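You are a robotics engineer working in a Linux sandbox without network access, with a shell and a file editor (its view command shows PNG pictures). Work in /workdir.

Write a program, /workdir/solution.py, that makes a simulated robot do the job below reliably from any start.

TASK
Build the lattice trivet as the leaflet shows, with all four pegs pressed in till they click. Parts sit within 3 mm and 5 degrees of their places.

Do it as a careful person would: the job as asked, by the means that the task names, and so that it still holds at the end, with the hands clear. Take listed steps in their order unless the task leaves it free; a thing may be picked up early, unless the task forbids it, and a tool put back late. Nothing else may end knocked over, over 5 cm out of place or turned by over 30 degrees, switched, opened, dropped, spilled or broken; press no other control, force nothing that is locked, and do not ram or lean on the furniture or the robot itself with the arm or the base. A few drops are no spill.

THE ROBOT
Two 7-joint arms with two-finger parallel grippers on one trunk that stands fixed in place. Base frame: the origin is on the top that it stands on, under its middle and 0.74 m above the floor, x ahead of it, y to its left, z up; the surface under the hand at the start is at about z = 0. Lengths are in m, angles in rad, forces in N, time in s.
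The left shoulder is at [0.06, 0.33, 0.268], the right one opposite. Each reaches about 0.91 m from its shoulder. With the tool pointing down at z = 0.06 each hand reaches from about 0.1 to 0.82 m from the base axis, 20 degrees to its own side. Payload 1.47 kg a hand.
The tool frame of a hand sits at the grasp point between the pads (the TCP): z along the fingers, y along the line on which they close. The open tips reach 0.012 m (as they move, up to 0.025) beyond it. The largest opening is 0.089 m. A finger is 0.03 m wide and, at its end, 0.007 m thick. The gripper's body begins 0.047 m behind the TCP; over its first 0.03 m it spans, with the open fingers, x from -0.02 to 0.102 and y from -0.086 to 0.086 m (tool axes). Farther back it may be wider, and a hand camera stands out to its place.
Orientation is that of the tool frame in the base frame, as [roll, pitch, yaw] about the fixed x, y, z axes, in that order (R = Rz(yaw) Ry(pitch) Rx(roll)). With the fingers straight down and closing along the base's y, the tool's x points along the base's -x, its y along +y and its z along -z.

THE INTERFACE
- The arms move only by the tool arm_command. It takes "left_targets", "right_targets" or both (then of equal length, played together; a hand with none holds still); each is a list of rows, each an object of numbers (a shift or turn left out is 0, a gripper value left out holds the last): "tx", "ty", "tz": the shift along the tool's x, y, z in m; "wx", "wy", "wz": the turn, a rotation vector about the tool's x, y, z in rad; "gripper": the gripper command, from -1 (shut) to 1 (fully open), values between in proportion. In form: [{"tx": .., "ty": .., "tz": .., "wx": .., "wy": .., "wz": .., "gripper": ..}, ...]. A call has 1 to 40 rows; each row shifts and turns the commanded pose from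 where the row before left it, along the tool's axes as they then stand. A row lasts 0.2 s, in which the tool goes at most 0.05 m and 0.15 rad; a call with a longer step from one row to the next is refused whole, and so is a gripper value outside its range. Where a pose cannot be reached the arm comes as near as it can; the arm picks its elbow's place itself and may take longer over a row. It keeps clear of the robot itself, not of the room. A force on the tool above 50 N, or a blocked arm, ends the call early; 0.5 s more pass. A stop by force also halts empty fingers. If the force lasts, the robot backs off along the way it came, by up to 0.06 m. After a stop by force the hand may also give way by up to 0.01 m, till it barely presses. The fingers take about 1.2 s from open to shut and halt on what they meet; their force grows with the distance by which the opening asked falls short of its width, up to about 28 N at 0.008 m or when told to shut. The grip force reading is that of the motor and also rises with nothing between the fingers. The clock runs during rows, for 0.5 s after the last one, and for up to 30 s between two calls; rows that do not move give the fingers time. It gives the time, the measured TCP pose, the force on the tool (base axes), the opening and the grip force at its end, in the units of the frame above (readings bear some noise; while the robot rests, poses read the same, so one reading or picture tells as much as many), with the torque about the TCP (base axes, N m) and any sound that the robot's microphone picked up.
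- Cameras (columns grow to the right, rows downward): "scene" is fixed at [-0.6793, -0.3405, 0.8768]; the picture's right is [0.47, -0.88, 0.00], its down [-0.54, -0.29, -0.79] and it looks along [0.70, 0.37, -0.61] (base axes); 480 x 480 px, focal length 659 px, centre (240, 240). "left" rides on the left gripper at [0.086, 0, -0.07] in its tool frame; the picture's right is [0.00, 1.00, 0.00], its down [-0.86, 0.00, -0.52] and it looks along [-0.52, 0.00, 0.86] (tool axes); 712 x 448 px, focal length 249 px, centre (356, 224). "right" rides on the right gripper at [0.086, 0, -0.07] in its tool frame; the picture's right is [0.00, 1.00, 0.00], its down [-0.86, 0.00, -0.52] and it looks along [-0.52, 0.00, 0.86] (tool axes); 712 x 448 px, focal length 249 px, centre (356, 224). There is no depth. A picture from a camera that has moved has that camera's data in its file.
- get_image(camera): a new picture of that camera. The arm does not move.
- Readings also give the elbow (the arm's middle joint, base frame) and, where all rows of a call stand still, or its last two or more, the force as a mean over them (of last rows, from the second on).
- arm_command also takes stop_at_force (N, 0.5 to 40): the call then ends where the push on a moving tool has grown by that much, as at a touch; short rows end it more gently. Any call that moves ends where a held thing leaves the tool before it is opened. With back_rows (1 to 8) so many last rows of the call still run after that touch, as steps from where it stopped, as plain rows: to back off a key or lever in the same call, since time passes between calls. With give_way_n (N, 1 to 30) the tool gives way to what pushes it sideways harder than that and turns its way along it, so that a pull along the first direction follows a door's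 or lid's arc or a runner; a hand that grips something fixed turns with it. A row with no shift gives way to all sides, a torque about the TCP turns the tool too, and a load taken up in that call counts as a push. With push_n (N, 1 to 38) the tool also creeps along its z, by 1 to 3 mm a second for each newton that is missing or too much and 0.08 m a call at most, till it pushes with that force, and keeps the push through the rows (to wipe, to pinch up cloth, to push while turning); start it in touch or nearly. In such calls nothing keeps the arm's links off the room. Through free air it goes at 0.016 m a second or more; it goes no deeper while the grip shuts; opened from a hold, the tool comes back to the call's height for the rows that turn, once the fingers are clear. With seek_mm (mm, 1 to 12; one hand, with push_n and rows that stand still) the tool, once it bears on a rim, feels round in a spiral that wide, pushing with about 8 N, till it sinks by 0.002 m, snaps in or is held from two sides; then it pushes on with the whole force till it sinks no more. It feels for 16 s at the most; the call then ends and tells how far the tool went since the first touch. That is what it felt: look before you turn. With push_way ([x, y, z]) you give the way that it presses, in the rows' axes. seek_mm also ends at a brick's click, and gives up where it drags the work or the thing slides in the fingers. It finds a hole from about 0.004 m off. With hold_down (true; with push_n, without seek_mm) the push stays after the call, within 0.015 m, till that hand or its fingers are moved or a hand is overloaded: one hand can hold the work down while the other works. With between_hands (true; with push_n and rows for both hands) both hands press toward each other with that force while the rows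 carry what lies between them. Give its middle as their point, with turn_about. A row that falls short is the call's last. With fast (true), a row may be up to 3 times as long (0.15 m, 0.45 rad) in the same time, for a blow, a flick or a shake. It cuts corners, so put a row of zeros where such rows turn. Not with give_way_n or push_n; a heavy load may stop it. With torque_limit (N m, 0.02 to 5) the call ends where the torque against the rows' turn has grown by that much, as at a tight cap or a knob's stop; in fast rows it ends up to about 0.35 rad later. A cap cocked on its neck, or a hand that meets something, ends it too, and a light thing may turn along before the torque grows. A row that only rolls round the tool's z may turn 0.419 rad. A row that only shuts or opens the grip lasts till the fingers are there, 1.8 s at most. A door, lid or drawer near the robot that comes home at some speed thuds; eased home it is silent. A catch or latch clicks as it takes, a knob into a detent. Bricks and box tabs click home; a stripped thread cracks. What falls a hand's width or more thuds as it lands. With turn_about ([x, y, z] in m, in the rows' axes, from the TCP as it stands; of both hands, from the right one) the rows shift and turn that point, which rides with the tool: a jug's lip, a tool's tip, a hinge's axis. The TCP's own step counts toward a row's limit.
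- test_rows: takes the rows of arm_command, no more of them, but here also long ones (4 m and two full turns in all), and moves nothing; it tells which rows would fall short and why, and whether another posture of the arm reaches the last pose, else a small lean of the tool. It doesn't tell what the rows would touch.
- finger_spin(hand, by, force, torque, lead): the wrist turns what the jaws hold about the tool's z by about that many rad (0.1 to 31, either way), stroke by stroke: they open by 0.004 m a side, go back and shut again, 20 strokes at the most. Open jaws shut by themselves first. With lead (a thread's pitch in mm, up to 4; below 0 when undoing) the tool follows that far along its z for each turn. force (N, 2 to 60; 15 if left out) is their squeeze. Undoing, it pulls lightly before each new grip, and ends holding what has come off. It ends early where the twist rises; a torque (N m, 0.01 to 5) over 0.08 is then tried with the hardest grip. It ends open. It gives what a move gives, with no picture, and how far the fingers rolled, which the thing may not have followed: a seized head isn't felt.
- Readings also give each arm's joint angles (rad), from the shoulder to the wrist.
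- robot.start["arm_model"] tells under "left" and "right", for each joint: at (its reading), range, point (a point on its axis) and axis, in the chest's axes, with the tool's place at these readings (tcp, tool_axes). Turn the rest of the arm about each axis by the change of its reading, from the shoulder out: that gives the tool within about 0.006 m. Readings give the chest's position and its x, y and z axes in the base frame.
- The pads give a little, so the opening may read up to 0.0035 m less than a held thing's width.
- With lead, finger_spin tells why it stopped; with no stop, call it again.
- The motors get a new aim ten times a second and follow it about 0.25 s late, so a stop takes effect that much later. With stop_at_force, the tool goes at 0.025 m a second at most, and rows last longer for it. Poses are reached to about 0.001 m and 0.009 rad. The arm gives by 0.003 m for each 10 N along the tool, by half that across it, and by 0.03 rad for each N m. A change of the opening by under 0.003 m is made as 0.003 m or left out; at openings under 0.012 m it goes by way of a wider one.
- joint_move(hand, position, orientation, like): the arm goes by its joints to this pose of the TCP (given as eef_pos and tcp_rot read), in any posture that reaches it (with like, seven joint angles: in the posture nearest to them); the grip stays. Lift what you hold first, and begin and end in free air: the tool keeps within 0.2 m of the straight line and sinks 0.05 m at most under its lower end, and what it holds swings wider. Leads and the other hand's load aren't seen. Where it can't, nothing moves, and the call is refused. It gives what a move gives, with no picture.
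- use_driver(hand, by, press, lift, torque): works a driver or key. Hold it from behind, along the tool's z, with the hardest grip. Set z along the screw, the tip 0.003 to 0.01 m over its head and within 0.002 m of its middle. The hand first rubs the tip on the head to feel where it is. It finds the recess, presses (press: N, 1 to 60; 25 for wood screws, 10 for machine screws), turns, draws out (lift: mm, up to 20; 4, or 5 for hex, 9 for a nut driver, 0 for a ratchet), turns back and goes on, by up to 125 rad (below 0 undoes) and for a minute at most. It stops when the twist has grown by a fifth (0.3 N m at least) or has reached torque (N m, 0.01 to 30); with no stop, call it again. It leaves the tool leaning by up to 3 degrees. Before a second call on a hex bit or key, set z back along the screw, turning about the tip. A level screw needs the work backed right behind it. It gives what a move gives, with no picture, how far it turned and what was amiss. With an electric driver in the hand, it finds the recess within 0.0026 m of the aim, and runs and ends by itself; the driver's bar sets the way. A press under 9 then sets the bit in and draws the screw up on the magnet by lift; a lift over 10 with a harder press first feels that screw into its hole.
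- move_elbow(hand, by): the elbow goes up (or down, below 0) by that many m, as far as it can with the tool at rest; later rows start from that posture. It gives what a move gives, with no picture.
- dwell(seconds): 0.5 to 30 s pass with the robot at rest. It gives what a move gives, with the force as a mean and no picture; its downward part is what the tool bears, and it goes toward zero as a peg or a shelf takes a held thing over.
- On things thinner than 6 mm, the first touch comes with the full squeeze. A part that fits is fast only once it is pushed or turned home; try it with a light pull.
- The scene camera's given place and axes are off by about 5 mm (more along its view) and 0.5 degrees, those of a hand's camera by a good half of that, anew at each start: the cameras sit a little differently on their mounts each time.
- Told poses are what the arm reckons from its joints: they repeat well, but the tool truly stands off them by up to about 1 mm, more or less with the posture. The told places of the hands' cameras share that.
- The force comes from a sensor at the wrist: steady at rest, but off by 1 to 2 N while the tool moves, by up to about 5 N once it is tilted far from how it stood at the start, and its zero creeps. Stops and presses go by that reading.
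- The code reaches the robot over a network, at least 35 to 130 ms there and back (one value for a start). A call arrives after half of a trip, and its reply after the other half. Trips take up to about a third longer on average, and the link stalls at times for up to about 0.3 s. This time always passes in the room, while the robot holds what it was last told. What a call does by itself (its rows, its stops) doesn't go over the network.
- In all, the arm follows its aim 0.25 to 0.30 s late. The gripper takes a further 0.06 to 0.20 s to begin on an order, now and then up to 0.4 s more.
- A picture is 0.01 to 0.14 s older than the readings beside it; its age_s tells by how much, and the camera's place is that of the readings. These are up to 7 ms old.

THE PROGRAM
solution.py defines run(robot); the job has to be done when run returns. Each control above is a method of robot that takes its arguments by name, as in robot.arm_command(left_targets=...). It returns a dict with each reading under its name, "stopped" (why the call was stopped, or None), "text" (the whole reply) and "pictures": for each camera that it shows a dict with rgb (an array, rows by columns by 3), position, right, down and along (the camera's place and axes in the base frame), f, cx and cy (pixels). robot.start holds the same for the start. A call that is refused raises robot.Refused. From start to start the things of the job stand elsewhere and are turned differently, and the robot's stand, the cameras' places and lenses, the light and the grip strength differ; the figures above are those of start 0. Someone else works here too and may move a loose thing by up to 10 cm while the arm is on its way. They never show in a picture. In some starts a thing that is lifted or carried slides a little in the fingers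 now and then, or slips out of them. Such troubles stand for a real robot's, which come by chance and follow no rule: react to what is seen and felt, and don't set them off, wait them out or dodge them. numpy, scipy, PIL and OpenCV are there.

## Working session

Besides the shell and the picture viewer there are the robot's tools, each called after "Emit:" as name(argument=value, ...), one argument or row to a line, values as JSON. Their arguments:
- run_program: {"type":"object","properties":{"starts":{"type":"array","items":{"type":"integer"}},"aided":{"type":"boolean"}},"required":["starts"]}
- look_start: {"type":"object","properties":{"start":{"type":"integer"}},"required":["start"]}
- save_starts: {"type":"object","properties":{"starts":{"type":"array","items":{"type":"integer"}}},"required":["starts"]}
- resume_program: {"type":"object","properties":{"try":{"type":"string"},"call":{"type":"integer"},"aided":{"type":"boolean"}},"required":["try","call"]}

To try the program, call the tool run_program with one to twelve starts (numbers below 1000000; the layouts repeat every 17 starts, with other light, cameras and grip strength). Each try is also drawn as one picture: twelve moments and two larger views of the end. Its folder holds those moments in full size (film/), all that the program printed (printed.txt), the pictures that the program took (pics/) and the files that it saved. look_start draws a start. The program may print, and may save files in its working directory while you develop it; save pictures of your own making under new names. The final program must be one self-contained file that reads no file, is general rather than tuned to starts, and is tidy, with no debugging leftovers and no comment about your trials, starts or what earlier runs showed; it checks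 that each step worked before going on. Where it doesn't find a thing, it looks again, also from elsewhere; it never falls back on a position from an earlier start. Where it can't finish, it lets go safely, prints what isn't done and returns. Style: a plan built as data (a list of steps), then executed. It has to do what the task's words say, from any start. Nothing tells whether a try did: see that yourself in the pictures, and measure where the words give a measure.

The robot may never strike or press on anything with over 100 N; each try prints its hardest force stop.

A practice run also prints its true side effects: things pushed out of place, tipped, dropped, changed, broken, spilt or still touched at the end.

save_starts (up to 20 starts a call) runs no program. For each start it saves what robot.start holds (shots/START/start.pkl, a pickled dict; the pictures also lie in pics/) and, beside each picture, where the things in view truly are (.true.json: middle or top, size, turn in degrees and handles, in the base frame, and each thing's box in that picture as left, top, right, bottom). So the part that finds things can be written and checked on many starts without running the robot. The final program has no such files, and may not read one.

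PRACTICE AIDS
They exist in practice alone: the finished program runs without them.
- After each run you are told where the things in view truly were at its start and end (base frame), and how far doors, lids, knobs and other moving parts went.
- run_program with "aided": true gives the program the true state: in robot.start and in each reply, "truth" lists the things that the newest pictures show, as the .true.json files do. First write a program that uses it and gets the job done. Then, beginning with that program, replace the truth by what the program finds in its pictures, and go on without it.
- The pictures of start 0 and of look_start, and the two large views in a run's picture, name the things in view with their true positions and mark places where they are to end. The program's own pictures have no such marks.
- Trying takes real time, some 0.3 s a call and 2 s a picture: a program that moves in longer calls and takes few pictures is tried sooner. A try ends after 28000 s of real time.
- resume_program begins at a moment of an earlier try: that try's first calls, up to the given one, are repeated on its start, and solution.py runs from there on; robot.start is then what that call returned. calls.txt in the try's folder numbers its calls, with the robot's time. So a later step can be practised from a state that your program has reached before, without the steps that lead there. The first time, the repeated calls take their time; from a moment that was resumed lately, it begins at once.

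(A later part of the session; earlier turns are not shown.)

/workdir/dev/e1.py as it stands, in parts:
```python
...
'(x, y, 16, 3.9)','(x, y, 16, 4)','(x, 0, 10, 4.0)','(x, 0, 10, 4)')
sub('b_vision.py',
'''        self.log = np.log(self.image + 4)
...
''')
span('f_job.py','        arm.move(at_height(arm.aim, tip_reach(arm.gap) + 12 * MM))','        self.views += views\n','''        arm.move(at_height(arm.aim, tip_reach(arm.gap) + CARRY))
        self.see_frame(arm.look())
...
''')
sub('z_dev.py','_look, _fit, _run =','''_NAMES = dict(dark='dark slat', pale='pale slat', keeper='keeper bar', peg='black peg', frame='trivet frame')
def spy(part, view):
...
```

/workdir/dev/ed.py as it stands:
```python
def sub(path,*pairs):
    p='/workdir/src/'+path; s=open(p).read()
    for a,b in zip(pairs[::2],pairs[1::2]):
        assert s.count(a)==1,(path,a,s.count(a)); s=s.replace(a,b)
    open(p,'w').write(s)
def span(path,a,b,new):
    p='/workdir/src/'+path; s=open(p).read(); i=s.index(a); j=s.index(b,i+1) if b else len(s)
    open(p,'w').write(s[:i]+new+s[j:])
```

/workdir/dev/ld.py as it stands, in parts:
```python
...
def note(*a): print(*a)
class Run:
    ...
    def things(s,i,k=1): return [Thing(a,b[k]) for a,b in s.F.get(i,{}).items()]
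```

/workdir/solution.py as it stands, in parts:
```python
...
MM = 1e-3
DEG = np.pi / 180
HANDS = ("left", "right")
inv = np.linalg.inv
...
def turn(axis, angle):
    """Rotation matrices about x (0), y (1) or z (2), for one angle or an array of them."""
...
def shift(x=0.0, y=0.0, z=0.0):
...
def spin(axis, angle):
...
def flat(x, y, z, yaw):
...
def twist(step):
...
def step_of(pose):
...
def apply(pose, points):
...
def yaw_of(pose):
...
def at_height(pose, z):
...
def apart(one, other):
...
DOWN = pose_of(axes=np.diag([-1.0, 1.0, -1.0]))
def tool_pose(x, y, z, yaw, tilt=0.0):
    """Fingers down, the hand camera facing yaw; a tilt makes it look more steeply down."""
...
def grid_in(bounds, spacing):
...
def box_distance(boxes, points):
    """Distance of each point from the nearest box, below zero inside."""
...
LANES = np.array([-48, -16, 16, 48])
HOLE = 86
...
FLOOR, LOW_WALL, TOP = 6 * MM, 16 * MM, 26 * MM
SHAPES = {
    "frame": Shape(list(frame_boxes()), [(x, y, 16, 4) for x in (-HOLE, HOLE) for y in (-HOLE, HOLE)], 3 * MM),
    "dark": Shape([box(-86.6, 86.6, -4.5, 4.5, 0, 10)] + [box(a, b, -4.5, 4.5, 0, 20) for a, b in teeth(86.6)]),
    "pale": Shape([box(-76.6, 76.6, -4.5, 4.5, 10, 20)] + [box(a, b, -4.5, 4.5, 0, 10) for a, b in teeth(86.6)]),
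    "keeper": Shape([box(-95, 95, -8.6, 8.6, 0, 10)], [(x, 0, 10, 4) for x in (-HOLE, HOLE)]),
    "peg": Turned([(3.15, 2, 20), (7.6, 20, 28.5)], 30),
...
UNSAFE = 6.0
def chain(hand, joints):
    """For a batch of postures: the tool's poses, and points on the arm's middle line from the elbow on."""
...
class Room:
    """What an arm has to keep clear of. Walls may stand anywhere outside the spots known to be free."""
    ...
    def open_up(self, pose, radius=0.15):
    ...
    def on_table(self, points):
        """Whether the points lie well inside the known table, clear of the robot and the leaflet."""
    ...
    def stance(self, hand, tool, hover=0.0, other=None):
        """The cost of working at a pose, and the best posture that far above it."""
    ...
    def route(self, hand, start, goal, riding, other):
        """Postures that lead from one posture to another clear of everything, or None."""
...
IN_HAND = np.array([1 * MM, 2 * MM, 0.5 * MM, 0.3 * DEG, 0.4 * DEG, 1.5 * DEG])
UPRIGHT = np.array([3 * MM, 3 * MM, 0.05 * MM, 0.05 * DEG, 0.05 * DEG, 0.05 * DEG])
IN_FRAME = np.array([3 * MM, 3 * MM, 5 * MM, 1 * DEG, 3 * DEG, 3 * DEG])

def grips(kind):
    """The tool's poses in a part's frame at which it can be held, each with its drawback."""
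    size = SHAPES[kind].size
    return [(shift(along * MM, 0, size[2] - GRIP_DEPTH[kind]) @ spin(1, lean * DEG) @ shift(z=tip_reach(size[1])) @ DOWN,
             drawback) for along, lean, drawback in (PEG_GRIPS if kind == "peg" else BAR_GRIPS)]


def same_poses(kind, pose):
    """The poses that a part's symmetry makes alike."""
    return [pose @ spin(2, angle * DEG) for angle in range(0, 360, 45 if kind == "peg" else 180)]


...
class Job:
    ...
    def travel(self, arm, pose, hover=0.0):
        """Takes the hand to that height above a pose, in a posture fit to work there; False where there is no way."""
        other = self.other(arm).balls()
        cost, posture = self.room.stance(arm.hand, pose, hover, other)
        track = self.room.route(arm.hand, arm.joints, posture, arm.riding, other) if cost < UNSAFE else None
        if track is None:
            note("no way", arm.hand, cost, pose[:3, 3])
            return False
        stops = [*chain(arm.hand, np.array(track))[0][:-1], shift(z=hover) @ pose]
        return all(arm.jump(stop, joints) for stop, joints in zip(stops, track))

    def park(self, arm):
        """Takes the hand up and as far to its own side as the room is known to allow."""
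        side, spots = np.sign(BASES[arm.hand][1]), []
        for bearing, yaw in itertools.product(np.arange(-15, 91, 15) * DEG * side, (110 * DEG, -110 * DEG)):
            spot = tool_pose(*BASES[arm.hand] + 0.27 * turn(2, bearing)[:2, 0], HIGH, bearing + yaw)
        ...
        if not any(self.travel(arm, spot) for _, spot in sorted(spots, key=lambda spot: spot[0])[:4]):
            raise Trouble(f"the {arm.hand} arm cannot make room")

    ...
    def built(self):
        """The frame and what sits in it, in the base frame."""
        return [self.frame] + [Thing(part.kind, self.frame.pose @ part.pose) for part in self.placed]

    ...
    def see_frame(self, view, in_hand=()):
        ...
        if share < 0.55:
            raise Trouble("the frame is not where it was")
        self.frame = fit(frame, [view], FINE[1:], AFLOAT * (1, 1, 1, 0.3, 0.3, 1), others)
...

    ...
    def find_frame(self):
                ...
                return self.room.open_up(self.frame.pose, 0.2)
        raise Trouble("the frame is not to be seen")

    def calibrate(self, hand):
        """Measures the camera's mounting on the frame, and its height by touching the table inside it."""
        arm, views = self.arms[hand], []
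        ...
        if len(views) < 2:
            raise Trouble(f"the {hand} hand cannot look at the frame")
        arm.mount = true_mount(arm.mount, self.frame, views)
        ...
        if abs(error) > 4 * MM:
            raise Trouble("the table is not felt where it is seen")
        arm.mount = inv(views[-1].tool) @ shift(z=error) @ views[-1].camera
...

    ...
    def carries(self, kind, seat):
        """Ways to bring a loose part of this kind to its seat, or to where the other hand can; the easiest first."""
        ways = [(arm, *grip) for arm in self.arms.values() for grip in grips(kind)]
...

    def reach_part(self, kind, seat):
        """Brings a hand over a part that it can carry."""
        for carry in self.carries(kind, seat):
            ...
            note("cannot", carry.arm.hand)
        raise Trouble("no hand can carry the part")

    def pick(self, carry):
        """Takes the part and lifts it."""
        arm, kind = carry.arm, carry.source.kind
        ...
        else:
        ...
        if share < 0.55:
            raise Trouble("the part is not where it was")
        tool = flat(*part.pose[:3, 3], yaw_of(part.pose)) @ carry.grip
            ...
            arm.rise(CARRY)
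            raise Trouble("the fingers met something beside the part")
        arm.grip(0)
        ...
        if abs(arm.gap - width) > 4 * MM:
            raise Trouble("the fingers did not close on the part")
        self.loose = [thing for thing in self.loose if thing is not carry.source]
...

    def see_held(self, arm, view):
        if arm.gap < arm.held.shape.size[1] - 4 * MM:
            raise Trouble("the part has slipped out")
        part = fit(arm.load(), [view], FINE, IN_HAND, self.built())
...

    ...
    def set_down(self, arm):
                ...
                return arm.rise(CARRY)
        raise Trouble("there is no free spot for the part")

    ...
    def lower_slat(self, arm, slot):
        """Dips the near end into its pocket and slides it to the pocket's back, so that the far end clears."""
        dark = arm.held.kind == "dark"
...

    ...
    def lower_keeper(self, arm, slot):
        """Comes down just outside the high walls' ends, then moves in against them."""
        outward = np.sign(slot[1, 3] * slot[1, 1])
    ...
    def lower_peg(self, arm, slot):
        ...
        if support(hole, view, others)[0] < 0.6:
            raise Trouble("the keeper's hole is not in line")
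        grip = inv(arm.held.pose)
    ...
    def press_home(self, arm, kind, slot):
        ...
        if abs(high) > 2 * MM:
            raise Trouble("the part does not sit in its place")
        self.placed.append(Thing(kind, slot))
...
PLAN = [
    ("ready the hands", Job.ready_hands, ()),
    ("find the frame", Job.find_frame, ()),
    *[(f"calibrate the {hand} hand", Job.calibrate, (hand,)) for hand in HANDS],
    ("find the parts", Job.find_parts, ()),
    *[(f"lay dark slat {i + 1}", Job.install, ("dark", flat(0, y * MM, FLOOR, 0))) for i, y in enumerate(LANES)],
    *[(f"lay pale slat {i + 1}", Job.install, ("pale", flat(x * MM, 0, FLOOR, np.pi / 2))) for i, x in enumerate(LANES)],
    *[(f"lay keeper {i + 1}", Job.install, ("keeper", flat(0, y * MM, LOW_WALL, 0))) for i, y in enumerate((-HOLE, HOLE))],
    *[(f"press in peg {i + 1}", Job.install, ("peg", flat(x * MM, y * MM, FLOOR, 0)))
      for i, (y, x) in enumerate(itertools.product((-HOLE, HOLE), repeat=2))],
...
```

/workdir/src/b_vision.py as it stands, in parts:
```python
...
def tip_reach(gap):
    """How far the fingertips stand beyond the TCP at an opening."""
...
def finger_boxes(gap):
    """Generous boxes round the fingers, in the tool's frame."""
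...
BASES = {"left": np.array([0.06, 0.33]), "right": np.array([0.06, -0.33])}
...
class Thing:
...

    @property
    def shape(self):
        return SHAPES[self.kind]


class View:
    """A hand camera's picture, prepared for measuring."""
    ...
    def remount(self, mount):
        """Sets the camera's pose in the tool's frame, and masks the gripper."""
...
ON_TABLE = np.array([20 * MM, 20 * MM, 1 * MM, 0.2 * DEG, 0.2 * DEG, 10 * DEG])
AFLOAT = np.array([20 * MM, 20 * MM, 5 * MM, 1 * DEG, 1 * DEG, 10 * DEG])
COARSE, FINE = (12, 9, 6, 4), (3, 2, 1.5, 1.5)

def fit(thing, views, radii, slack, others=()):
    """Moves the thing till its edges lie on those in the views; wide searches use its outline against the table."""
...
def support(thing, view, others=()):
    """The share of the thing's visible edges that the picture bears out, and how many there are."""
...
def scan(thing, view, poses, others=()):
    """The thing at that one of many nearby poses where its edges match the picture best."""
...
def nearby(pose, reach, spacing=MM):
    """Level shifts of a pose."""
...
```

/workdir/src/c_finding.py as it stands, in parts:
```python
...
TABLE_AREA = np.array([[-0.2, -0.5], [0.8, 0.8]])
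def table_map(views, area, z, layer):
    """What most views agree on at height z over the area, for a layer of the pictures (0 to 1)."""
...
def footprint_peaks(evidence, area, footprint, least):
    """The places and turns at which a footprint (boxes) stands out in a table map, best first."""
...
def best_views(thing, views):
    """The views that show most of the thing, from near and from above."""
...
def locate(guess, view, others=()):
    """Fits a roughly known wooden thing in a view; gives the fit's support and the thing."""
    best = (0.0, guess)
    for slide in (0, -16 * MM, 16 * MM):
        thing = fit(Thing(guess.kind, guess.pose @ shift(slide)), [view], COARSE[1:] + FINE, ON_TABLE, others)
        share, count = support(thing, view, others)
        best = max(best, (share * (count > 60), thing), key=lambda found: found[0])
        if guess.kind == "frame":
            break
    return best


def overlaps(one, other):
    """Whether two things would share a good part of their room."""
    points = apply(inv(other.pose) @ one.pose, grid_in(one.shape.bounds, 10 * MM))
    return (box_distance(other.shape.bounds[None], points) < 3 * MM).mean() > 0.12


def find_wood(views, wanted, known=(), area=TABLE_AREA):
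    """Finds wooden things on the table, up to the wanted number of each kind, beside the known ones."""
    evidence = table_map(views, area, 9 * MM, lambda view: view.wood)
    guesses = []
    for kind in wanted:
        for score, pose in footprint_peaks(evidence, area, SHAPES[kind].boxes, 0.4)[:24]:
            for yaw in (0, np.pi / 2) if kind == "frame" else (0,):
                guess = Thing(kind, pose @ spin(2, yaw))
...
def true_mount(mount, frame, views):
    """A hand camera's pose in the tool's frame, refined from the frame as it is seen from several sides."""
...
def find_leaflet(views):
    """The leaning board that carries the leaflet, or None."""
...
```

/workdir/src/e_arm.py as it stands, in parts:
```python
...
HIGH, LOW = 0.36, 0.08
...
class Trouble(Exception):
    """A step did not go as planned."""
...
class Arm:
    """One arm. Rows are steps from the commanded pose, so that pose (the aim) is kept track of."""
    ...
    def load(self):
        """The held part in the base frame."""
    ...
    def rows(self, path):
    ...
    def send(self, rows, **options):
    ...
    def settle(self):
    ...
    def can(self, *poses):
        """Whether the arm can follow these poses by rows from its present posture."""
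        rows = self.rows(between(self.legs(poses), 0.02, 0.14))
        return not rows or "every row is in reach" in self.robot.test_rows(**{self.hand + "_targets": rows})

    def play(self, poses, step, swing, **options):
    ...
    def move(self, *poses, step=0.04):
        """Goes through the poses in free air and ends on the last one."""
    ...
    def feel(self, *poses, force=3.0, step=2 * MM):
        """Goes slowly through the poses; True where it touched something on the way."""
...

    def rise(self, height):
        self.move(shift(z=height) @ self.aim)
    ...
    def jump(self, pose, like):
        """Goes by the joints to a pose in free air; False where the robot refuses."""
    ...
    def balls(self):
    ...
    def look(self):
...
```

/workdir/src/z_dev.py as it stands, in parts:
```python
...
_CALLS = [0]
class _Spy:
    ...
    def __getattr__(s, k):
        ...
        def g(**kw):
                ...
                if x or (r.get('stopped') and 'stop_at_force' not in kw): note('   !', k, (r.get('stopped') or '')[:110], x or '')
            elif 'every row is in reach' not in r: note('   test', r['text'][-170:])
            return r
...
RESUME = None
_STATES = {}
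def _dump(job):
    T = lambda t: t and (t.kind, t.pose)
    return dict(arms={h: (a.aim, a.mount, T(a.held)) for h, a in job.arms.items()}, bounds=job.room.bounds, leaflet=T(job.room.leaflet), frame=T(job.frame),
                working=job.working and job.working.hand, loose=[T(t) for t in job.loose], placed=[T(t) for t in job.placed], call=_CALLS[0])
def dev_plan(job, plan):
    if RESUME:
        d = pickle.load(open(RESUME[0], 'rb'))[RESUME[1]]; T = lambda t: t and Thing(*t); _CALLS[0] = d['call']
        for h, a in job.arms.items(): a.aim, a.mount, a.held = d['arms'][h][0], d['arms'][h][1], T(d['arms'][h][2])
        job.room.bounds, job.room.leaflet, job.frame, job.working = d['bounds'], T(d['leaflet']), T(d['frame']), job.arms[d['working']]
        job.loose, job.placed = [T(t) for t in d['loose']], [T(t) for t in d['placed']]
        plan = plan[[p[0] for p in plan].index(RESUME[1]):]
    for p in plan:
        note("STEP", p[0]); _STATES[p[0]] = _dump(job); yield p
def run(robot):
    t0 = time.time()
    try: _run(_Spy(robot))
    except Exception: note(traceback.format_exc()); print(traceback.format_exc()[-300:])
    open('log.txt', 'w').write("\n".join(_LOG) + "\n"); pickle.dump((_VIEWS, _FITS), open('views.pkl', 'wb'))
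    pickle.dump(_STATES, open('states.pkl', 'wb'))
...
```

```bash
cd /workdir/dev && cat > ../src/f_job.py <<'E'


# ---------------------------------------------------------------- the job

VIEWPOINTS = {"left": [(0.40, 0.42, 180, 18), (0.40, 0.31, 180, 18), (0.32, 0.12, 150, 18)],
              "right": [(0.33, -0.13, 180, 15), (0.33, -0.02, 180, 15), (0.21, -0.04, 240, 0)]}
KIT = {"dark": 4, "pale": 4, "keeper": 2, "block": 1, "peg": 4}
# How far the fingertips reach down a part's sides. They must stay above the lattice, whose cells are too small.
GRIP_DEPTH = {"dark": 13 * MM, "pale": 6 * MM, "keeper": 5.5 * MM, "peg": 9 * MM}
# Grips as (mm along the part, degrees of lean, how much worse than the best).
BAR_GRIPS = [(0, 0, 0.0), (-32, 0, 0.5), (-62, 0, 1.6), (32, 0, 1.3), (62, 0, 2.2)]
PEG_GRIPS = [(0, 0, 0.0), (0, 20, 1.5), (0, -20, 1.5)]
JAW_ROOM = 11 * MM
CARRY = 45 * MM
RELAY = 2.0
IN_HAND = np.array([1 * MM, 2 * MM, 0.5 * MM, 0.3 * DEG, 0.4 * DEG, 1.5 * DEG])
IN_FRAME = np.array([3 * MM, 3 * MM, 5 * MM, 1 * DEG, 3 * DEG, 3 * DEG])
SEATED = np.array([2 * MM, 2 * MM, 3 * MM, 6 * DEG, 1.5 * DEG, 1.5 * DEG])


def grips(kind):
    """The tool's poses in a part's frame at which it can be held, each with its drawback."""
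    size = SHAPES[kind].size
    return [(shift(along * MM, 0, size[2] - GRIP_DEPTH[kind]) @ spin(1, lean * DEG) @ shift(z=tip_reach(size[1])) @ DOWN,
             drawback) for along, lean, drawback in (PEG_GRIPS if kind == "peg" else BAR_GRIPS)]


def same_poses(kind, pose):
    """The poses that a part's symmetry makes alike."""
    return [pose @ spin(2, angle * DEG) for angle in range(0, 360, 45 if kind == "peg" else 180)]


def first(option):
    return option[0]


@dataclass(eq=False)
class Place:
    """Where a part belongs, in the frame's axes."""
    name: str
    kind: str
    pose: np.ndarray


@dataclass
class Carry:
    """A way to move a loose part: by which arm and grip, from which of its poses, to which goals (none: a free spot)."""
    effort: float
    arm: Arm
    grip: np.ndarray
    source: Thing
    start: np.ndarray
    goals: list


class Job:
    def __init__(self, robot):
        self.arms = {hand: Arm(robot, hand) for hand in HANDS}
        self.room = Room()
        self.frame = self.working = None
        self.views, self.loose, self.filled, self.tried, self.done = [], [], [], [], set()
        for arm in self.arms.values():
            self.room.open_up(arm.pose)

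    # ------------------------------------------------------------ getting about

    def other(self, arm):
        return self.arms[HANDS[arm.hand == "left"]]

    def travel(self, arm, pose, hover=0.0):
        """Takes the hand to that height above a pose, in a posture fit to work there; False where there is no way."""
        other = self.other(arm).balls()
        cost, posture = self.room.stance(arm.hand, pose, hover, other)
        track = self.room.route(arm.hand, arm.joints, posture, arm.riding, other) if cost < UNSAFE else None
        if track is None:
            note("no way", arm.hand, cost, pose[:3, 3])
            return False
        stops = [*chain(arm.hand, np.array(track))[0][:-1], shift(z=hover) @ pose]
        return all(arm.jump(stop, joints) for stop, joints in zip(stops, track))

    def park(self, arm):
        """Takes the hand up and as far to its own side as the room is known to allow."""
        side, spots = np.sign(BASES[arm.hand][1]), []
        for bearing, yaw in itertools.product(np.arange(-15, 91, 15) * DEG * side, (110 * DEG, -110 * DEG)):
            spot = tool_pose(*BASES[arm.hand] + 0.27 * turn(2, bearing)[:2, 0], HIGH, bearing + yaw)
            spots.append((self.room.stance(arm.hand, spot)[0] - bearing * side, spot))
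        if not any(self.travel(arm, spot) for _, spot in sorted(spots, key=first)[:4]):
            raise Trouble(f"the {arm.hand} arm cannot make room")

    def take_turn(self, arm):
        if arm is not self.working:
            self.park(self.other(arm))
            self.working = arm

    def ways_round(self, arm, kind, pose, grip):
        """The alike poses at which the arm can hold a part by this grip, each with its cost; the easiest first."""
        options = []
        for alike in same_poses(kind, pose):
            cost, posture = self.room.stance(arm.hand, alike @ grip, CARRY)
            if cost < UNSAFE:
                options.append((cost + 0.05 * abs(posture[6]), alike))
        return sorted(options, key=first)[:3]

    def visit(self, arm, kind, pose, grip):
        """Takes the hand over a part's pose; gives the alike pose that it came to, or None."""
        self.take_turn(arm)
        for _, alike in self.ways_round(arm, kind, pose, grip):
            if arm.reaches(alike @ grip) and self.travel(arm, alike @ grip, CARRY - pose[2, 3]):
                return alike
        return None

    # ------------------------------------------------------------ looking

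    def built(self):
        """The frame and what sits in it, in the base frame."""
        return [self.frame] + [Thing(place.kind, self.frame.pose @ place.pose) for place in self.filled]

    def overview(self, arm, swing=0.0):
        self.take_turn(arm)
        return [arm.look() for x, y, yaw, tilt in VIEWPOINTS[arm.hand]
                if self.travel(arm, tool_pose(x, y, HIGH, yaw * DEG + swing, tilt * DEG))]

    def close_looks(self, arm, height):
        """Pictures of the frame from three sides."""
        self.take_turn(arm)
        x, y = self.frame.pose[:2, 3]
        home = np.arctan2(*(BASES[arm.hand] - (x, y))[::-1])
        return [arm.look() for swing in (-80, 0, 80) if self.travel(arm, tool_pose(x, y, height, home + swing * DEG))]

    def see_frame(self, view, in_hand=()):
        before, others = self.frame.pose, [*self.built()[1:], *in_hand]
        share, frame = locate(self.frame, view, others)
        if share < 0.55:
            raise Trouble("the frame is not where it was")
        self.frame = fit(frame, [view], FINE[1:], AFLOAT * (1, 1, 1, 0.3, 0.3, 1), others)
        note("frame", support(self.frame, view, others), step_of(inv(before) @ self.frame.pose) * 1e3)

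    def refind_frame(self, views, in_hand=()):
        """Searches the pictures for the frame and what sits in it; False where they do not show it."""
        evidence = table_map(views, TABLE_AREA, 9 * MM, lambda view: view.wood)
        peaks = footprint_peaks(evidence, TABLE_AREA, SHAPES["frame"].boxes, 0.3)[:3]
        checks = []
        for pose in [self.frame.pose] + [pose @ spin(2, yaw) for _, pose in peaks for yaw in (0, np.pi / 2)]:
            guess = Thing("frame", min(same_poses("frame", pose), key=lambda alike: -alike[:3, 0] @ self.frame.pose[:3, 0]))
            others = [*in_hand] + [Thing(place.kind, guess.pose @ place.pose) for place in self.filled]
            checks += [locate(guess, view, others) for view in best_views(guess, views)[:2]]
        share, frame = max(checks, key=first)
        note("refind", share, step_of(inv(self.frame.pose) @ frame.pose) * 1e3)
        if share > 0.6:
            self.frame = frame
            self.room.open_up(frame.pose, 0.2)
        return share > 0.6

    def ready_hands(self):
        for arm in self.arms.values():
            arm.grip(22 * MM)

    def find_frame(self):
        for swing, arm in itertools.product((0, 0.7, -0.7), self.arms.values()):
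            self.views += self.overview(arm, swing)
            self.room.leaflet = self.room.leaflet or find_leaflet(self.views)
            for self.frame in find_wood(self.views, {"frame": 1}):
                return self.room.open_up(self.frame.pose, 0.2)
        raise Trouble("the frame is not to be seen")

    def calibrate(self, hand):
        """Measures the camera's mounting on the frame, and its height by touching the table inside it."""
        arm = self.arms[hand]
        views = self.close_looks(arm, 0.14)
        if len(views) < 2:
            raise Trouble(f"the {hand} hand cannot look at the frame")
        for view in views:
            self.see_frame(view)
        arm.mount = true_mount(arm.mount, self.frame, views)
        views[-1].remount(arm.mount)
        seen = self.frame = fit(self.frame, views[-1:], COARSE[2:] + FINE, AFLOAT)
        arm.move(at_height(arm.aim, tip_reach(arm.gap) + CARRY))
        self.see_frame(arm.look())
        for _ in range(3):
            arm.settle()
            arm.feel(at_height(arm.aim, tip_reach(arm.gap) - 8 * MM))
            arm.settle()
            error = arm.tips - seen.pose[2, 3]
            note("touch", hand, error, arm.force, step_of(arm.mount) * 1e3)
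            if abs(error) < 4 * MM:
                break
        arm.move(at_height(arm.aim, 0.14))
        if abs(error) > 4 * MM:
            raise Trouble("the table is not felt where it is seen")
        arm.mount = inv(views[-1].tool) @ shift(z=error) @ views[-1].camera
        self.views += views
        for view in self.views:
            view.remount(self.arms[view.hand].mount)

    def missing(self):
        counts = {kind: count - sum(part.kind == kind for part in self.loose + self.filled) for kind, count in KIT.items()}
        return {kind: count for kind, count in counts.items() if count > 0}

    def block_holes(self):
        """The poses of pegs that stand in their block."""
        return [block.pose @ shift(x * MM, 0, 4 * MM)
                for block in self.loose if block.kind == "block" for x in (-75, -25, 25, 75)]

    def take_stock(self):
        """Lists the loose parts that the pictures show."""
        self.loose = []
        wanted = {kind: count for kind, count in self.missing().items() if kind != "peg"}
        self.loose = find_wood(self.views, wanted, self.built())
        for pose in self.block_holes():
            share, peg = locate_peg(pose, best_views(Thing("peg", pose), self.views)[0], 8 * MM)
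            self.loose += [peg] * int(share > 0.6)
        for thing in self.loose:
            self.room.open_up(thing.pose)
        note("found", self.room.leaflet is not None, self.missing())

    def find_parts(self):
        self.views += self.overview(self.arms["right"])
        self.room.leaflet = find_leaflet(self.views) or self.room.leaflet
        self.take_stock()

    def holds(self, place, views):
        """Whether the pictures show the place's part in it."""
        part = Thing(place.kind, self.frame.pose @ place.pose)
        others = [self.frame] + [Thing(p.kind, self.frame.pose @ p.pose) for p in self.filled if p is not place]
        views = best_views(part, views)[:2]
        if place.kind == "peg":
            part = scan(part, views[0], np.array([part.pose @ shift(z=z * MM) for z in range(-1, 18)]), others)
        seen = fit(part, views, FINE, IN_FRAME * (0.3 if place.kind == "peg" else 1), others)
        off, share = step_of(inv(part.pose) @ seen.pose), min(support(seen, view, others)[0] for view in views)
        note("holds", place.name, share, off * 1e3)
        return share > 0.55 and (np.abs(off) < SEATED).all()

    def survey(self):
        """Takes in the whole table anew."""
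        arm = self.working
        self.views = self.overview(arm) + self.overview(self.other(arm))
        if not self.refind_frame(self.views):
            raise Trouble("the frame is not to be seen")
        close = self.close_looks(self.working, 0.18)
        self.views += close
        self.refind_frame(close)
        for place in PLACES:
            there = self.holds(place, close or self.views)
            self.filled = [p for p in self.filled if p is not place] + [place] * int(there)
            if not there:
                self.done.discard(place.name)
        self.take_stock()

    # ------------------------------------------------------------ fetching

    def finger_room(self, part, tool):
        """The least room between the opened fingertips and the things round a part."""
        tips = finger_boxes(part.shape.size[1] + JAW_ROOM)[[0, 3]]
        points = apply(tool, np.vstack([grid_in(tip.clip((-1, -1, 0), 1), 5 * MM) for tip in tips]))
        return min(box_distance(thing.shape.boxes, apply(inv(thing.pose), points)).min()
                   for thing in self.built() + self.loose if thing is not part)

    def carries(self, kind, seat):
        """Ways to bring a loose part of this kind to its seat, or to where the other hand can; the easiest first."""
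        ways = [(arm, grip, drawback, self.ways_round(arm, kind, seat, grip))
                for arm in self.arms.values() for grip, drawback in grips(kind)]
        found = []
        for source, (arm, grip, drawback, puts) in itertools.product([t for t in self.loose if t.kind == kind], ways):
            relays = [way[2] + way[3][0][0] for way in ways if way[0] is not arm and way[3] and kind != "peg"]
            for take, start in self.ways_round(arm, kind, source.pose, grip):
                room = self.finger_room(source, start @ grip)
                if room < -2 * MM:
                    continue
                effort = take + drawback + 0.5 * (arm is not self.working) + apart(start, seat) + 200 * max(0, 3 * MM - room)
                effort += sum(1.5 for hand, tool in self.tried if hand == arm.hand and apart(tool, start @ grip) < 10 * MM)
                if puts:
                    found.append(Carry(effort + puts[0][0], arm, grip, source, start, [goal for _, goal in puts]))
                if relays:
                    found.append(Carry(effort + RELAY + min(relays), arm, grip, source, start, []))
        found.sort(key=lambda carry: carry.effort)
        note("plan", kind, [(round(c.effort, 1), c.arm.hand[0], round(c.grip[0, 3] * 1e3), not c.goals) for c in found[:4]])
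        return found[:24]

    def reach_part(self, kind, seat):
        """Brings a hand over a part that it can carry."""
        for carry in self.carries(kind, seat):
            arm, tool = carry.arm, carry.start @ carry.grip
            self.take_turn(arm)
            if (arm.reaches(tool) and (not carry.goals or any(arm.reaches(goal @ carry.grip) for goal in carry.goals))
                    and self.travel(arm, tool, CARRY) and arm.can(tool)):
                self.tried.append((arm.hand, tool))
                return carry
            note("cannot", carry.arm.hand)
        raise Trouble("no hand can carry the part")

    def pick(self, carry):
        """Takes the part and lifts it."""
        arm, kind = carry.arm, carry.source.kind
        width = SHAPES[kind].size[1]
        arm.grip(width + JAW_ROOM)
        view = arm.look()
        if kind == "peg":
            share, part = locate_peg(carry.start, view, 12 * MM)
        else:
            share, part = locate(Thing(kind, carry.start), view, self.built())
            part = fit(part, [view], FINE[1:], AFLOAT * (1, 1, 1, 0.2, 0.2, 1), self.built())
        note("see", kind, share, step_of(inv(carry.start) @ part.pose) * 1e3, part.pose[2, 3] * 1e3)
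        if share < 0.55:
            raise Trouble("the part is not where it was")
        tool = flat(*part.pose[:3, 3], yaw_of(part.pose)) @ carry.grip
        arm.move(at_height(tool, arm.aim[2, 3]), shift(z=GRIP_DEPTH[kind] + 5 * MM) @ tool)
        arm.settle()
        if arm.feel(tool, force=4.0, step=4 * MM):
            raise Trouble("the fingers met something beside the part")
        arm.grip(0)
        note("grip", arm.gap * 1e3, step_of(inv(tool) @ arm.pose) * 1e3)
        if abs(arm.gap - width) > 3 * MM:
            raise Trouble("the fingers did not close on the part")
        self.loose = [thing for thing in self.loose if thing is not carry.source]
        held = inv(arm.pose) @ part.pose
        arm.held = Thing(kind, shift(y=-held[1, 3]) @ held)
        arm.move(shift(z=CARRY) @ arm.aim, step=0.015)
        self.see_held(arm, arm.look())

    def see_held(self, arm, view):
        """Measures how the part lies in the fingers, in which it may have slid."""
        if not arm.holding:
            raise Trouble("the part has slipped out")
        before, others = arm.load(), self.built()
        part = fit(before, [view], FINE, IN_HAND, others)
        slides = [shift(x * MM, 0, z * MM) @ shift(z=0.02) @ spin(1, pitch * DEG) @ shift(z=-0.02)
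                  for x in range(-14, 15) for z in range(-8, 7, 2) for pitch in range(-14, 15)]
        slid = scan(before, view, arm.pose @ np.array(slides) @ arm.held.pose, others)
        slid = fit(slid, [view], FINE, IN_HAND * (2, 1, 3, 1, 3, 1), others)
        if support(slid, view, others)[0] > support(part, view, others)[0] + 0.06:
            note("SLID", support(part, view, others))
            part = slid
        note("held", support(part, view, others), step_of(inv(before.pose) @ part.pose) * 1e3, arm.gap * 1e3, spy(part, view))
        arm.held = Thing(part.kind, inv(arm.pose) @ part.pose)

    def let_go(self, arm):
        arm.grip(arm.gap + 8 * MM)
        arm.held = None

    def free_spots(self, arm):
        """Poses on the table for the held bar, the best for both hands first."""
        kind, outline = arm.held.kind, grid_in(arm.held.shape.bounds * (1, 1, 0), 20 * MM)
        spots = []
        for x, y, yaw in itertools.product(np.arange(0.14, 0.6, 0.03), np.arange(-0.2, 0.5, 0.03), range(0, 180, 30)):
            spot = flat(x, y, 0, yaw * DEG)
            room = min(box_distance(thing.shape.bounds[None], apply(inv(thing.pose) @ spot, outline)).min()
                       for thing in [self.frame, *self.loose])
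            if room > 25 * MM and self.room.on_table(apply(spot, outline)):
                spots.append((max(abs(apart(spot, shift(*base)) - 0.42) for base in BASES.values()) - min(room, 0.05), spot))
        options = []
        for drawback, spot in sorted(spots, key=first)[:20]:
            for hand, grip in ((arm, inv(arm.held.pose)), (self.other(arm), grips(kind)[0][0])):
                drawback += min([cost for cost, _ in self.ways_round(hand, kind, spot, grip)], default=UNSAFE)
            options.append((drawback, spot))
        return [spot for _, spot in sorted(options, key=first)]

    def put_away(self, arm):
        """Puts the held bar on a free spot of the table, or the held peg back into its block."""
        kind = arm.held.kind
        spots = self.free_spots(arm) if kind != "peg" else [
            pose for pose in self.block_holes() if all(apart(pose, t.pose) > 10 * MM for t in self.loose if t.kind == "peg")]
        for spot in spots[:8]:
            spot = self.visit(arm, kind, spot, inv(arm.held.pose))
            if spot is not None:
                view = arm.look()
                self.see_held(arm, view)
                if kind == "peg":
                    spot = locate_hole(spot @ shift(z=14 * MM), view, [arm.load()])[1].pose @ shift(z=-14 * MM)
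                tool = spot @ inv(arm.held.pose)
                arm.move(shift(z=20 * MM) @ tool, step=0.015)
                arm.settle()
                arm.feel(shift(z=-2 * MM) @ tool, force=2.0)
                self.loose.append(Thing(kind, spot))
                self.let_go(arm)
                return arm.rise(CARRY)
        raise Trouble("there is no free spot for the part")

    # ------------------------------------------------------------ placing

    def line_up(self, arm, slot, offset):
        """Brings the held part to an offset from its slot by sight; gives the last picture."""
        for again in (False, True):
            view = arm.look()
            self.see_held(arm, view)
            self.see_frame(view, [arm.load()])
            tool = self.frame.pose @ slot @ offset @ inv(arm.held.pose)
            arm.move(*[at_height(tool, max(arm.aim[2, 3], tool[2, 3]))] * (not again), tool, step=0.015)
        return view

    def lower_slat(self, arm, slot):
        """Dips the near end into its pocket and slides it to the pocket's back, so that the far end clears."""
        dark = arm.held.kind == "dark"
        rim, back = (TOP - FLOOR, -1) if dark else (LOW_WALL - FLOOR, -0.5)
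        self.line_up(arm, slot, shift(z=TOP - FLOOR + 5 * MM))
        seat, end = self.frame.pose @ slot, shift(arm.held.shape.bounds[0, 0])

        def tool(along, depth, tilt=0, swing=0):
            dipped = shift(along * MM, 0, rim - depth * MM) @ spin(2, swing * DEG) @ spin(1, -tilt * DEG)
            return seat @ end @ dipped @ inv(arm.held.pose @ end)

        def borne():
            arm.settle()
            note("borne", arm.force - free, step_of(inv(seat) @ arm.load().pose) * 1e3)
            return arm.force[2] - free[2] > 1.1

        arm.move(tool(1, -2.5, 4), step=0.015)
        arm.settle()
        free = arm.force
        touched = any(arm.feel(goal, force=8) for goal in (tool(1, 2.5, 4), tool(back, 2.5, 4), tool(back, 3)))
        if dark:
            for swing in (0.5, -0.5, 0.9, -0.9):
                if touched or not borne():
                    break
                touched = arm.feel(tool(-1.5, 3, 0, swing), force=8)
            if touched or borne():
                return False
        arm.feel(tool(-0.3, 18.5 if dark else 4), force=8)
        height = (inv(seat) @ arm.load().pose)[2, 3]
        note("entered", touched, height * 1e3, arm.force)
        return height < (4 * MM if dark else rim)

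    def lower_keeper(self, arm, slot):
        """Comes down just outside the high walls' ends, then moves in against them."""
        outward = np.sign(slot[1, 3] * slot[1, 1])
        self.line_up(arm, slot, shift(0, outward * 1.5 * MM, 15 * MM))
        seat = self.frame.pose @ slot
        arm.settle()
        low = shift(z=seat[2, 3] + 11 * MM - arm.tips) @ at_height(arm.aim, arm.pose[2, 3])
        arm.feel(low, shift(*-outward * 1.7 * MM * seat[:3, 1]) @ low, force=4)
        note("entered", arm.force, step_of(inv(seat) @ arm.load().pose) * 1e3)
        return (inv(seat) @ arm.load().pose)[2, 3] < 9 * MM

    def lower_peg(self, arm, slot):
        """Goes into the keeper's hole, and on till the peg is stuck."""
        view = self.line_up(arm, slot, shift(z=TOP - FLOOR + 15 * MM))
        seat = self.frame.pose @ slot
        share, hole = locate_hole(seat @ shift(z=TOP - FLOOR), view, [arm.load()])
        note("hole", share, step_of(inv(seat) @ hole.pose) * 1e3)
        if share < 0.6 or apart(hole.pose, seat) > 3 * MM:
            raise Trouble("the keeper's hole is not in line")
        grip = inv(arm.held.pose)
        arm.move(hole.pose @ shift(z=3 * MM) @ grip, step=0.015)
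        arm.settle()
        arm.feel(hole.pose @ shift(z=-4 * MM) @ grip, seat @ shift(z=14 * MM) @ grip, force=5)
        note("entered", arm.force, step_of(inv(seat) @ arm.load().pose) * 1e3)
        if self.peg_is_in(arm):
            arm.push(8)
            note("pushed", arm.force, step_of(inv(seat) @ arm.load().pose) * 1e3)
        return self.peg_is_in(arm)

    def peg_is_in(self, arm):
        """Whether the held peg is so deep in a hole that it would lift the frame."""
        offs = [(inv(self.frame.pose @ place.pose) @ arm.load().pose)[:3, 3] for place in PLACES if place.kind == "peg"]
        return arm.held.kind == "peg" and any(np.hypot(x, y) < 5 * MM and z < 17.5 * MM for x, y, z in offs)

    def put_in(self, place):
        """Fetches a part, by way of the other hand where need be, and leaves it in its place."""
        lower = {"keeper": self.lower_keeper, "peg": self.lower_peg}.get(place.kind, self.lower_slat)
        for _ in range(4):
            wanted = bool(self.working.held) and self.working.held.kind == place.kind
            if not self.working.held:
                carry = self.reach_part(place.kind, self.frame.pose @ place.pose)
                self.pick(carry)
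                wanted = bool(carry.goals)
            arm = self.working
            for _ in range(3 * wanted):
                goal = self.visit(arm, place.kind, self.frame.pose @ place.pose, inv(arm.held.pose))
                if goal is None:
                    break
                if lower(arm, inv(self.frame.pose) @ goal):
                    self.let_go(arm)
                    self.filled.append(place)
                    return arm.rise(max(0, TOP + 28 * MM - arm.tips))
                arm.move(shift(z=CARRY - arm.load().pose[2, 3]) @ arm.aim, step=0.015)
            self.put_away(arm)
        raise Trouble("the part does not go in")

    def press_home(self, place):
        """Presses the part down with the shut fingertips, whose height then tells how it sits."""
        part = Thing(place.kind, self.frame.pose @ place.pose)
        arm, top = self.working, part.pose[2, 3] + part.shape.size[2]
        if box_distance(part.shape.bounds[None] + [[0, 0, 0], [0, 0, 0.07]], (inv(part.pose) @ arm.pose)[None, :3, 3]) > 12 * MM:
            if all(self.visit(hand, place.kind, part.pose, shift(z=0.06) @ DOWN) is None for hand in (arm, self.other(arm))):
                raise Trouble("no hand can reach the part")
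            arm = self.working
        arm.grip(0)
        if place.kind == "peg":
            arm.move(tool_pose(*part.pose[:2, 3], top + 18 * MM + tip_reach(0), yaw_of(arm.aim @ DOWN)))
            snapped = False
            for force in (8, 14, 19, 24, 29, 34, 38, 38):
                arm.push(force)
                snapped |= "snap" in arm.text
                note("press", force, (arm.tips - top) * 1e3, arm.force)
                if snapped and arm.tips - top < 1.5 * MM:
                    break
        else:
            arm.settle()
            for force in (6, 14):
                arm.feel(shift(z=top - 10 * MM - arm.tips) @ arm.aim, force=force)
                note("press", force, (arm.tips - top) * 1e3, arm.force)
                if arm.tips - top < 1.2 * MM:
                    break
        high = arm.tips - top
        arm.move(at_height(arm.aim, LOW))
        arm.grip(22 * MM)
        view = arm.look()
        self.see_frame(view)
        if not self.holds(place, [view]) or abs(high) > 2 * MM:
            raise Trouble("the part does not sit in its place")

    def install(self, place):
        self.tried = self.tried if place.name + "?" in self.done else []
        if place not in self.filled:
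            self.put_in(place)
        self.press_home(place)

    def stand_back(self):
        self.park(self.working)

    # ------------------------------------------------------------ after trouble

    def recover(self):
        """Lifts the hand clear, and looks anew at whatever may have changed."""
        arm = self.working
        arm.look()
        if arm.held and arm.holding and self.peg_is_in(arm) or not arm.holding and arm.gap > 3 * MM:
            self.let_go(arm)
        arm.held = arm.held if arm.holding else None
        arm.move(at_height(arm.aim, max(arm.aim[2, 3], 0.12)), step=0.015)
        view = arm.look()
        if arm.held:
            before = self.frame.pose
            if self.refind_frame([view], [arm.load()]) and apart(before, self.frame.pose) > 8 * MM:
                return
            self.put_away(arm)
        arm.grip(22 * MM)
        if "find the parts" in self.done:
            self.survey()
        else:
            self.views = []
            self.find_frame()


PLACES = [
    *[Place(f"lay dark slat {i + 1}", "dark", flat(0, y * MM, FLOOR, 0)) for i, y in enumerate(LANES)],
    *[Place(f"lay pale slat {i + 1}", "pale", flat(x * MM, 0, FLOOR, np.pi / 2)) for i, x in enumerate(LANES)],
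    *[Place(f"lay keeper {i + 1}", "keeper", flat(0, y * MM, LOW_WALL, 0)) for i, y in enumerate((-HOLE, HOLE))],
    *[Place(f"press in peg {i + 1}", "peg", flat(x * MM, y * MM, FLOOR, 0))
      for i, (y, x) in enumerate(itertools.product((-HOLE, HOLE), repeat=2))],
]
PLAN = [
    ("ready the hands", Job.ready_hands, ()),
    ("find the frame", Job.find_frame, ()),
    *[(f"calibrate the {hand} hand", Job.calibrate, (hand,)) for hand in HANDS],
    ("find the parts", Job.find_parts, ()),
    *[(place.name, Job.install, (place,)) for place in PLACES],
    ("check the trivet", Job.survey, ()),
    ("stand back", Job.stand_back, ()),
]
MOST_TROUBLES = 4


def run(robot):
    job, troubles, lost = Job(robot), 0, False
    dev_start(job)
    while steps := [step for step in PLAN if step[0] not in job.done]:
        name, action, arguments = steps[0]
        try:
            if lost:
                job.recover()
                lost = False
                continue
            dev_step(job, name)
            action(job, *arguments)
            job.done.add(name)
        except Trouble as trouble:
            note("TROUBLE", trouble)
            print(f"{name}: {trouble}")
            troubles, lost = troubles + 1, True
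            if troubles > MOST_TROUBLES:
                return
E
cat > e2.py <<'E'
from ed import *
sub('f_job.py','''        self.tried = self.tried if place.name + "?" in self.done else []
''','','''        self.press_home(place)

''','''        self.press_home(place)
        self.tried = []

''')
sub('e_arm.py','''    @property
    def riding(self):''','''    @property
    def holding(self):
        return bool(self.held) and self.gap > self.held.shape.size[1] - 4 * MM

    @property
    def riding(self):''',
'''        return not rows or "every row is in reach" in self.robot.test_rows(**{self.hand + "_targets": rows})
''','''        return not rows or "every row is in reach" in self.test(rows)

    def reaches(self, pose):
        """Whether the arm can get to a pose in any posture."""
        answer = self.test(self.rows([pose]))
        return "every row is in reach" in answer or "another posture of the arm reaches" in answer

    def test(self, rows):
        return self.robot.test_rows(**{self.hand + "_targets": rows})["text"]
''',
'''    def rise(self, height):''','''    def push(self, force):
        """Presses straight down for a second, giving way to the sides."""
        self.send([{"tz": 0.0}] * 5, push_n=force, give_way_n=1, push_way=(-self.pose[2, :3]).tolist())
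        self.aim = self.pose

    def rise(self, height):''')
sub('c_finding.py','''    best = (0.0, guess)
    for slide in (0, -16 * MM, 16 * MM):
        thing = fit(Thing(guess.kind, guess.pose @ shift(slide)), [view], COARSE[1:] + FINE, ON_TABLE, others)
        share, count = support(thing, view, others)
        best = max(best, (share * (count > 60), thing), key=lambda found: found[0])
        if guess.kind == "frame":
            break
    return best
''','''    best = (0.0, guess)
    slides = (0,) if guess.kind == "frame" else (0, -16 * MM, 16 * MM)
    for slide, radii in [(0, FINE)] + [(slide, COARSE[1:] + FINE) for slide in slides]:
        thing = fit(Thing(guess.kind, guess.pose @ shift(slide)), [view], radii, ON_TABLE, others)
        share, count = support(thing, view, others)
        best = max(best, (share * (count > 60), thing), key=lambda found: found[0])
    return best


def locate_black(guess, view, reach, others):
    thing = fit(scan(guess, view, nearby(guess.pose, reach), others), [view], FINE, UPRIGHT, others)
    share, count = support(thing, view, others)
    return share * (count > 20), thing


def locate_peg(pose, view, reach):
    """Fits a peg that stands in the block."""
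    return locate_black(Thing("peg", pose), view, reach, [Thing("block", at_height(pose, 0))])


def locate_hole(pose, view, others):
    return locate_black(Thing("hole", pose), view, 6 * MM, others)
''')
sub('b_vision.py','COARSE, FINE =','''UPRIGHT = np.array([3 * MM, 3 * MM, 0.05 * MM, 0.05 * DEG, 0.05 * DEG, 0.05 * DEG])
COARSE, FINE =''')
sub('z_dev.py',"elif 'every row is in reach' not in r: note('   test', r['text'][-170:])","elif 'every row is in reach' not in r['text'] and 'another posture' not in r['text']: note('   test', r['text'][-170:])")
span('z_dev.py','def _dump(job):','def run(robot):','''def _dump(job):
    T = lambda t: t and (t.kind, t.pose)
    return dict(arms={h: (a.aim, a.mount, T(a.held)) for h, a in job.arms.items()}, bounds=job.room.bounds, leaflet=T(job.room.leaflet), frame=T(job.frame),
                working=job.working and job.working.hand, loose=[T(t) for t in job.loose], filled=[p.name for p in job.filled], done=set(job.done), call=_CALLS[0])
def dev_start(job):
    if RESUME:
        d = pickle.load(open(RESUME[0], 'rb'))[RESUME[1]]; T = lambda t: t and Thing(*t); _CALLS[0] = d['call']
        for h, a in job.arms.items(): a.aim, a.mount, a.held = d['arms'][h][0], d['arms'][h][1], T(d['arms'][h][2])
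        job.room.bounds, job.room.leaflet, job.frame, job.working = d['bounds'], T(d['leaflet']), T(d['frame']), job.arms[d['working']]
        job.loose, job.filled, job.done = [T(t) for t in d['loose']], [p for p in PLACES if p.name in d['filled']], d['done']
        if RESUME[1].startswith('recover'): job.recover()
def dev_step(job, name):
    note("STEP", name); _STATES.setdefault(name, _dump(job))
_recover = Job.recover
def _rec(job):
    name = f"recover{sum(k.startswith('recover') for k in _STATES)}"; note("STEP", name); _STATES[name] = _dump(job); _recover(job)
Job.recover = _rec
''')
E
python e2.py && cd .. && sh build.sh && python -m pyflakes solution.py 2>&1 | head; cd dev; cat > g5.py <<'E'
from ld import *
spy=lambda *a:''
import types
def test(run,i,kind,pert):
    R=Run(run); v=R.view(i); t=[t for t in R.things(i,1) if t.kind==kind][0]; f=[t for t in R.things(i,1) if t.kind=='frame']
    held=inv(v.tool)@t.pose
    arm=types.SimpleNamespace(holding=True,pose=v.tool,gap=0.009,held=Thing(kind,twist(np.array(pert)*[MM,MM,MM,DEG,DEG,DEG])@held))
    arm.load=lambda:Thing(kind,arm.pose@arm.held.pose)
    job=types.SimpleNamespace(built=lambda:f)
    global note; note=lambda *a:None
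    t0=time.time(); Job.see_held(job,arm,v); print(run,i,kind,pert,step_of(inv(held)@arm.held.pose)/[MM,MM,MM,DEG,DEG,DEG],round(support(arm.load(),v,f)[0],2),round(time.time()-t0,1))
test('020_start14',75,'keeper',[0]*6); test('020_start1',33,'dark',[0]*6)
R=Run('020_start13')
for kind in ('dark','pale','keeper','peg'):
    R=Run('020_start7'); ids=[i for i in R.F if kind in R.F[i] and 'frame' in R.F[i] and R.V[i]['gap']<0.018 and i>14]
    for p in ([0]*6,[3,0,0,0,0,0],[-7,0,2,0,3,0],[2,0,-3,0,-7,0]): test('020_start7',ids[1],kind,p)
E
python g5.py
```

```text
python3.13: No module named pyflakes
SLID (np.float64(0.4146341463414634), 205)Traceback (most recent call last):
  File "/workdir/dev/g5.py", line 12, in <module>
    test('020_start14',75,'keeper',[0]*6); test('020_start1',33,'dark',[0]*6)
    ~~~~^^^^^^^^^^^^^^^^^^^^^^^^^^^^^^^^^
  File "/workdir/dev/g5.py", line 11, in test
    t0=time.time(); Job.see_held(job,arm,v); print(run,i,kind,pert,step_of(inv(held)@arm.held.pose)/[MM,MM,MM,DEG,DEG,DEG],round(support(arm.load(),v,f)[0],2),round(time.time()-t0,1))
                    ~~~~~~~~~~~~^^^^^^^^^^^
  File "/workdir/src/f_job.py", line 333, in see_held
    note("held", support(part, view, others), step_of(inv(before.pose) @ part.pose) * 1e3, arm.gap * 1e3, spy(part, view))
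                                                                                                          ^^^
NameError: name 'spy' is not defined
```

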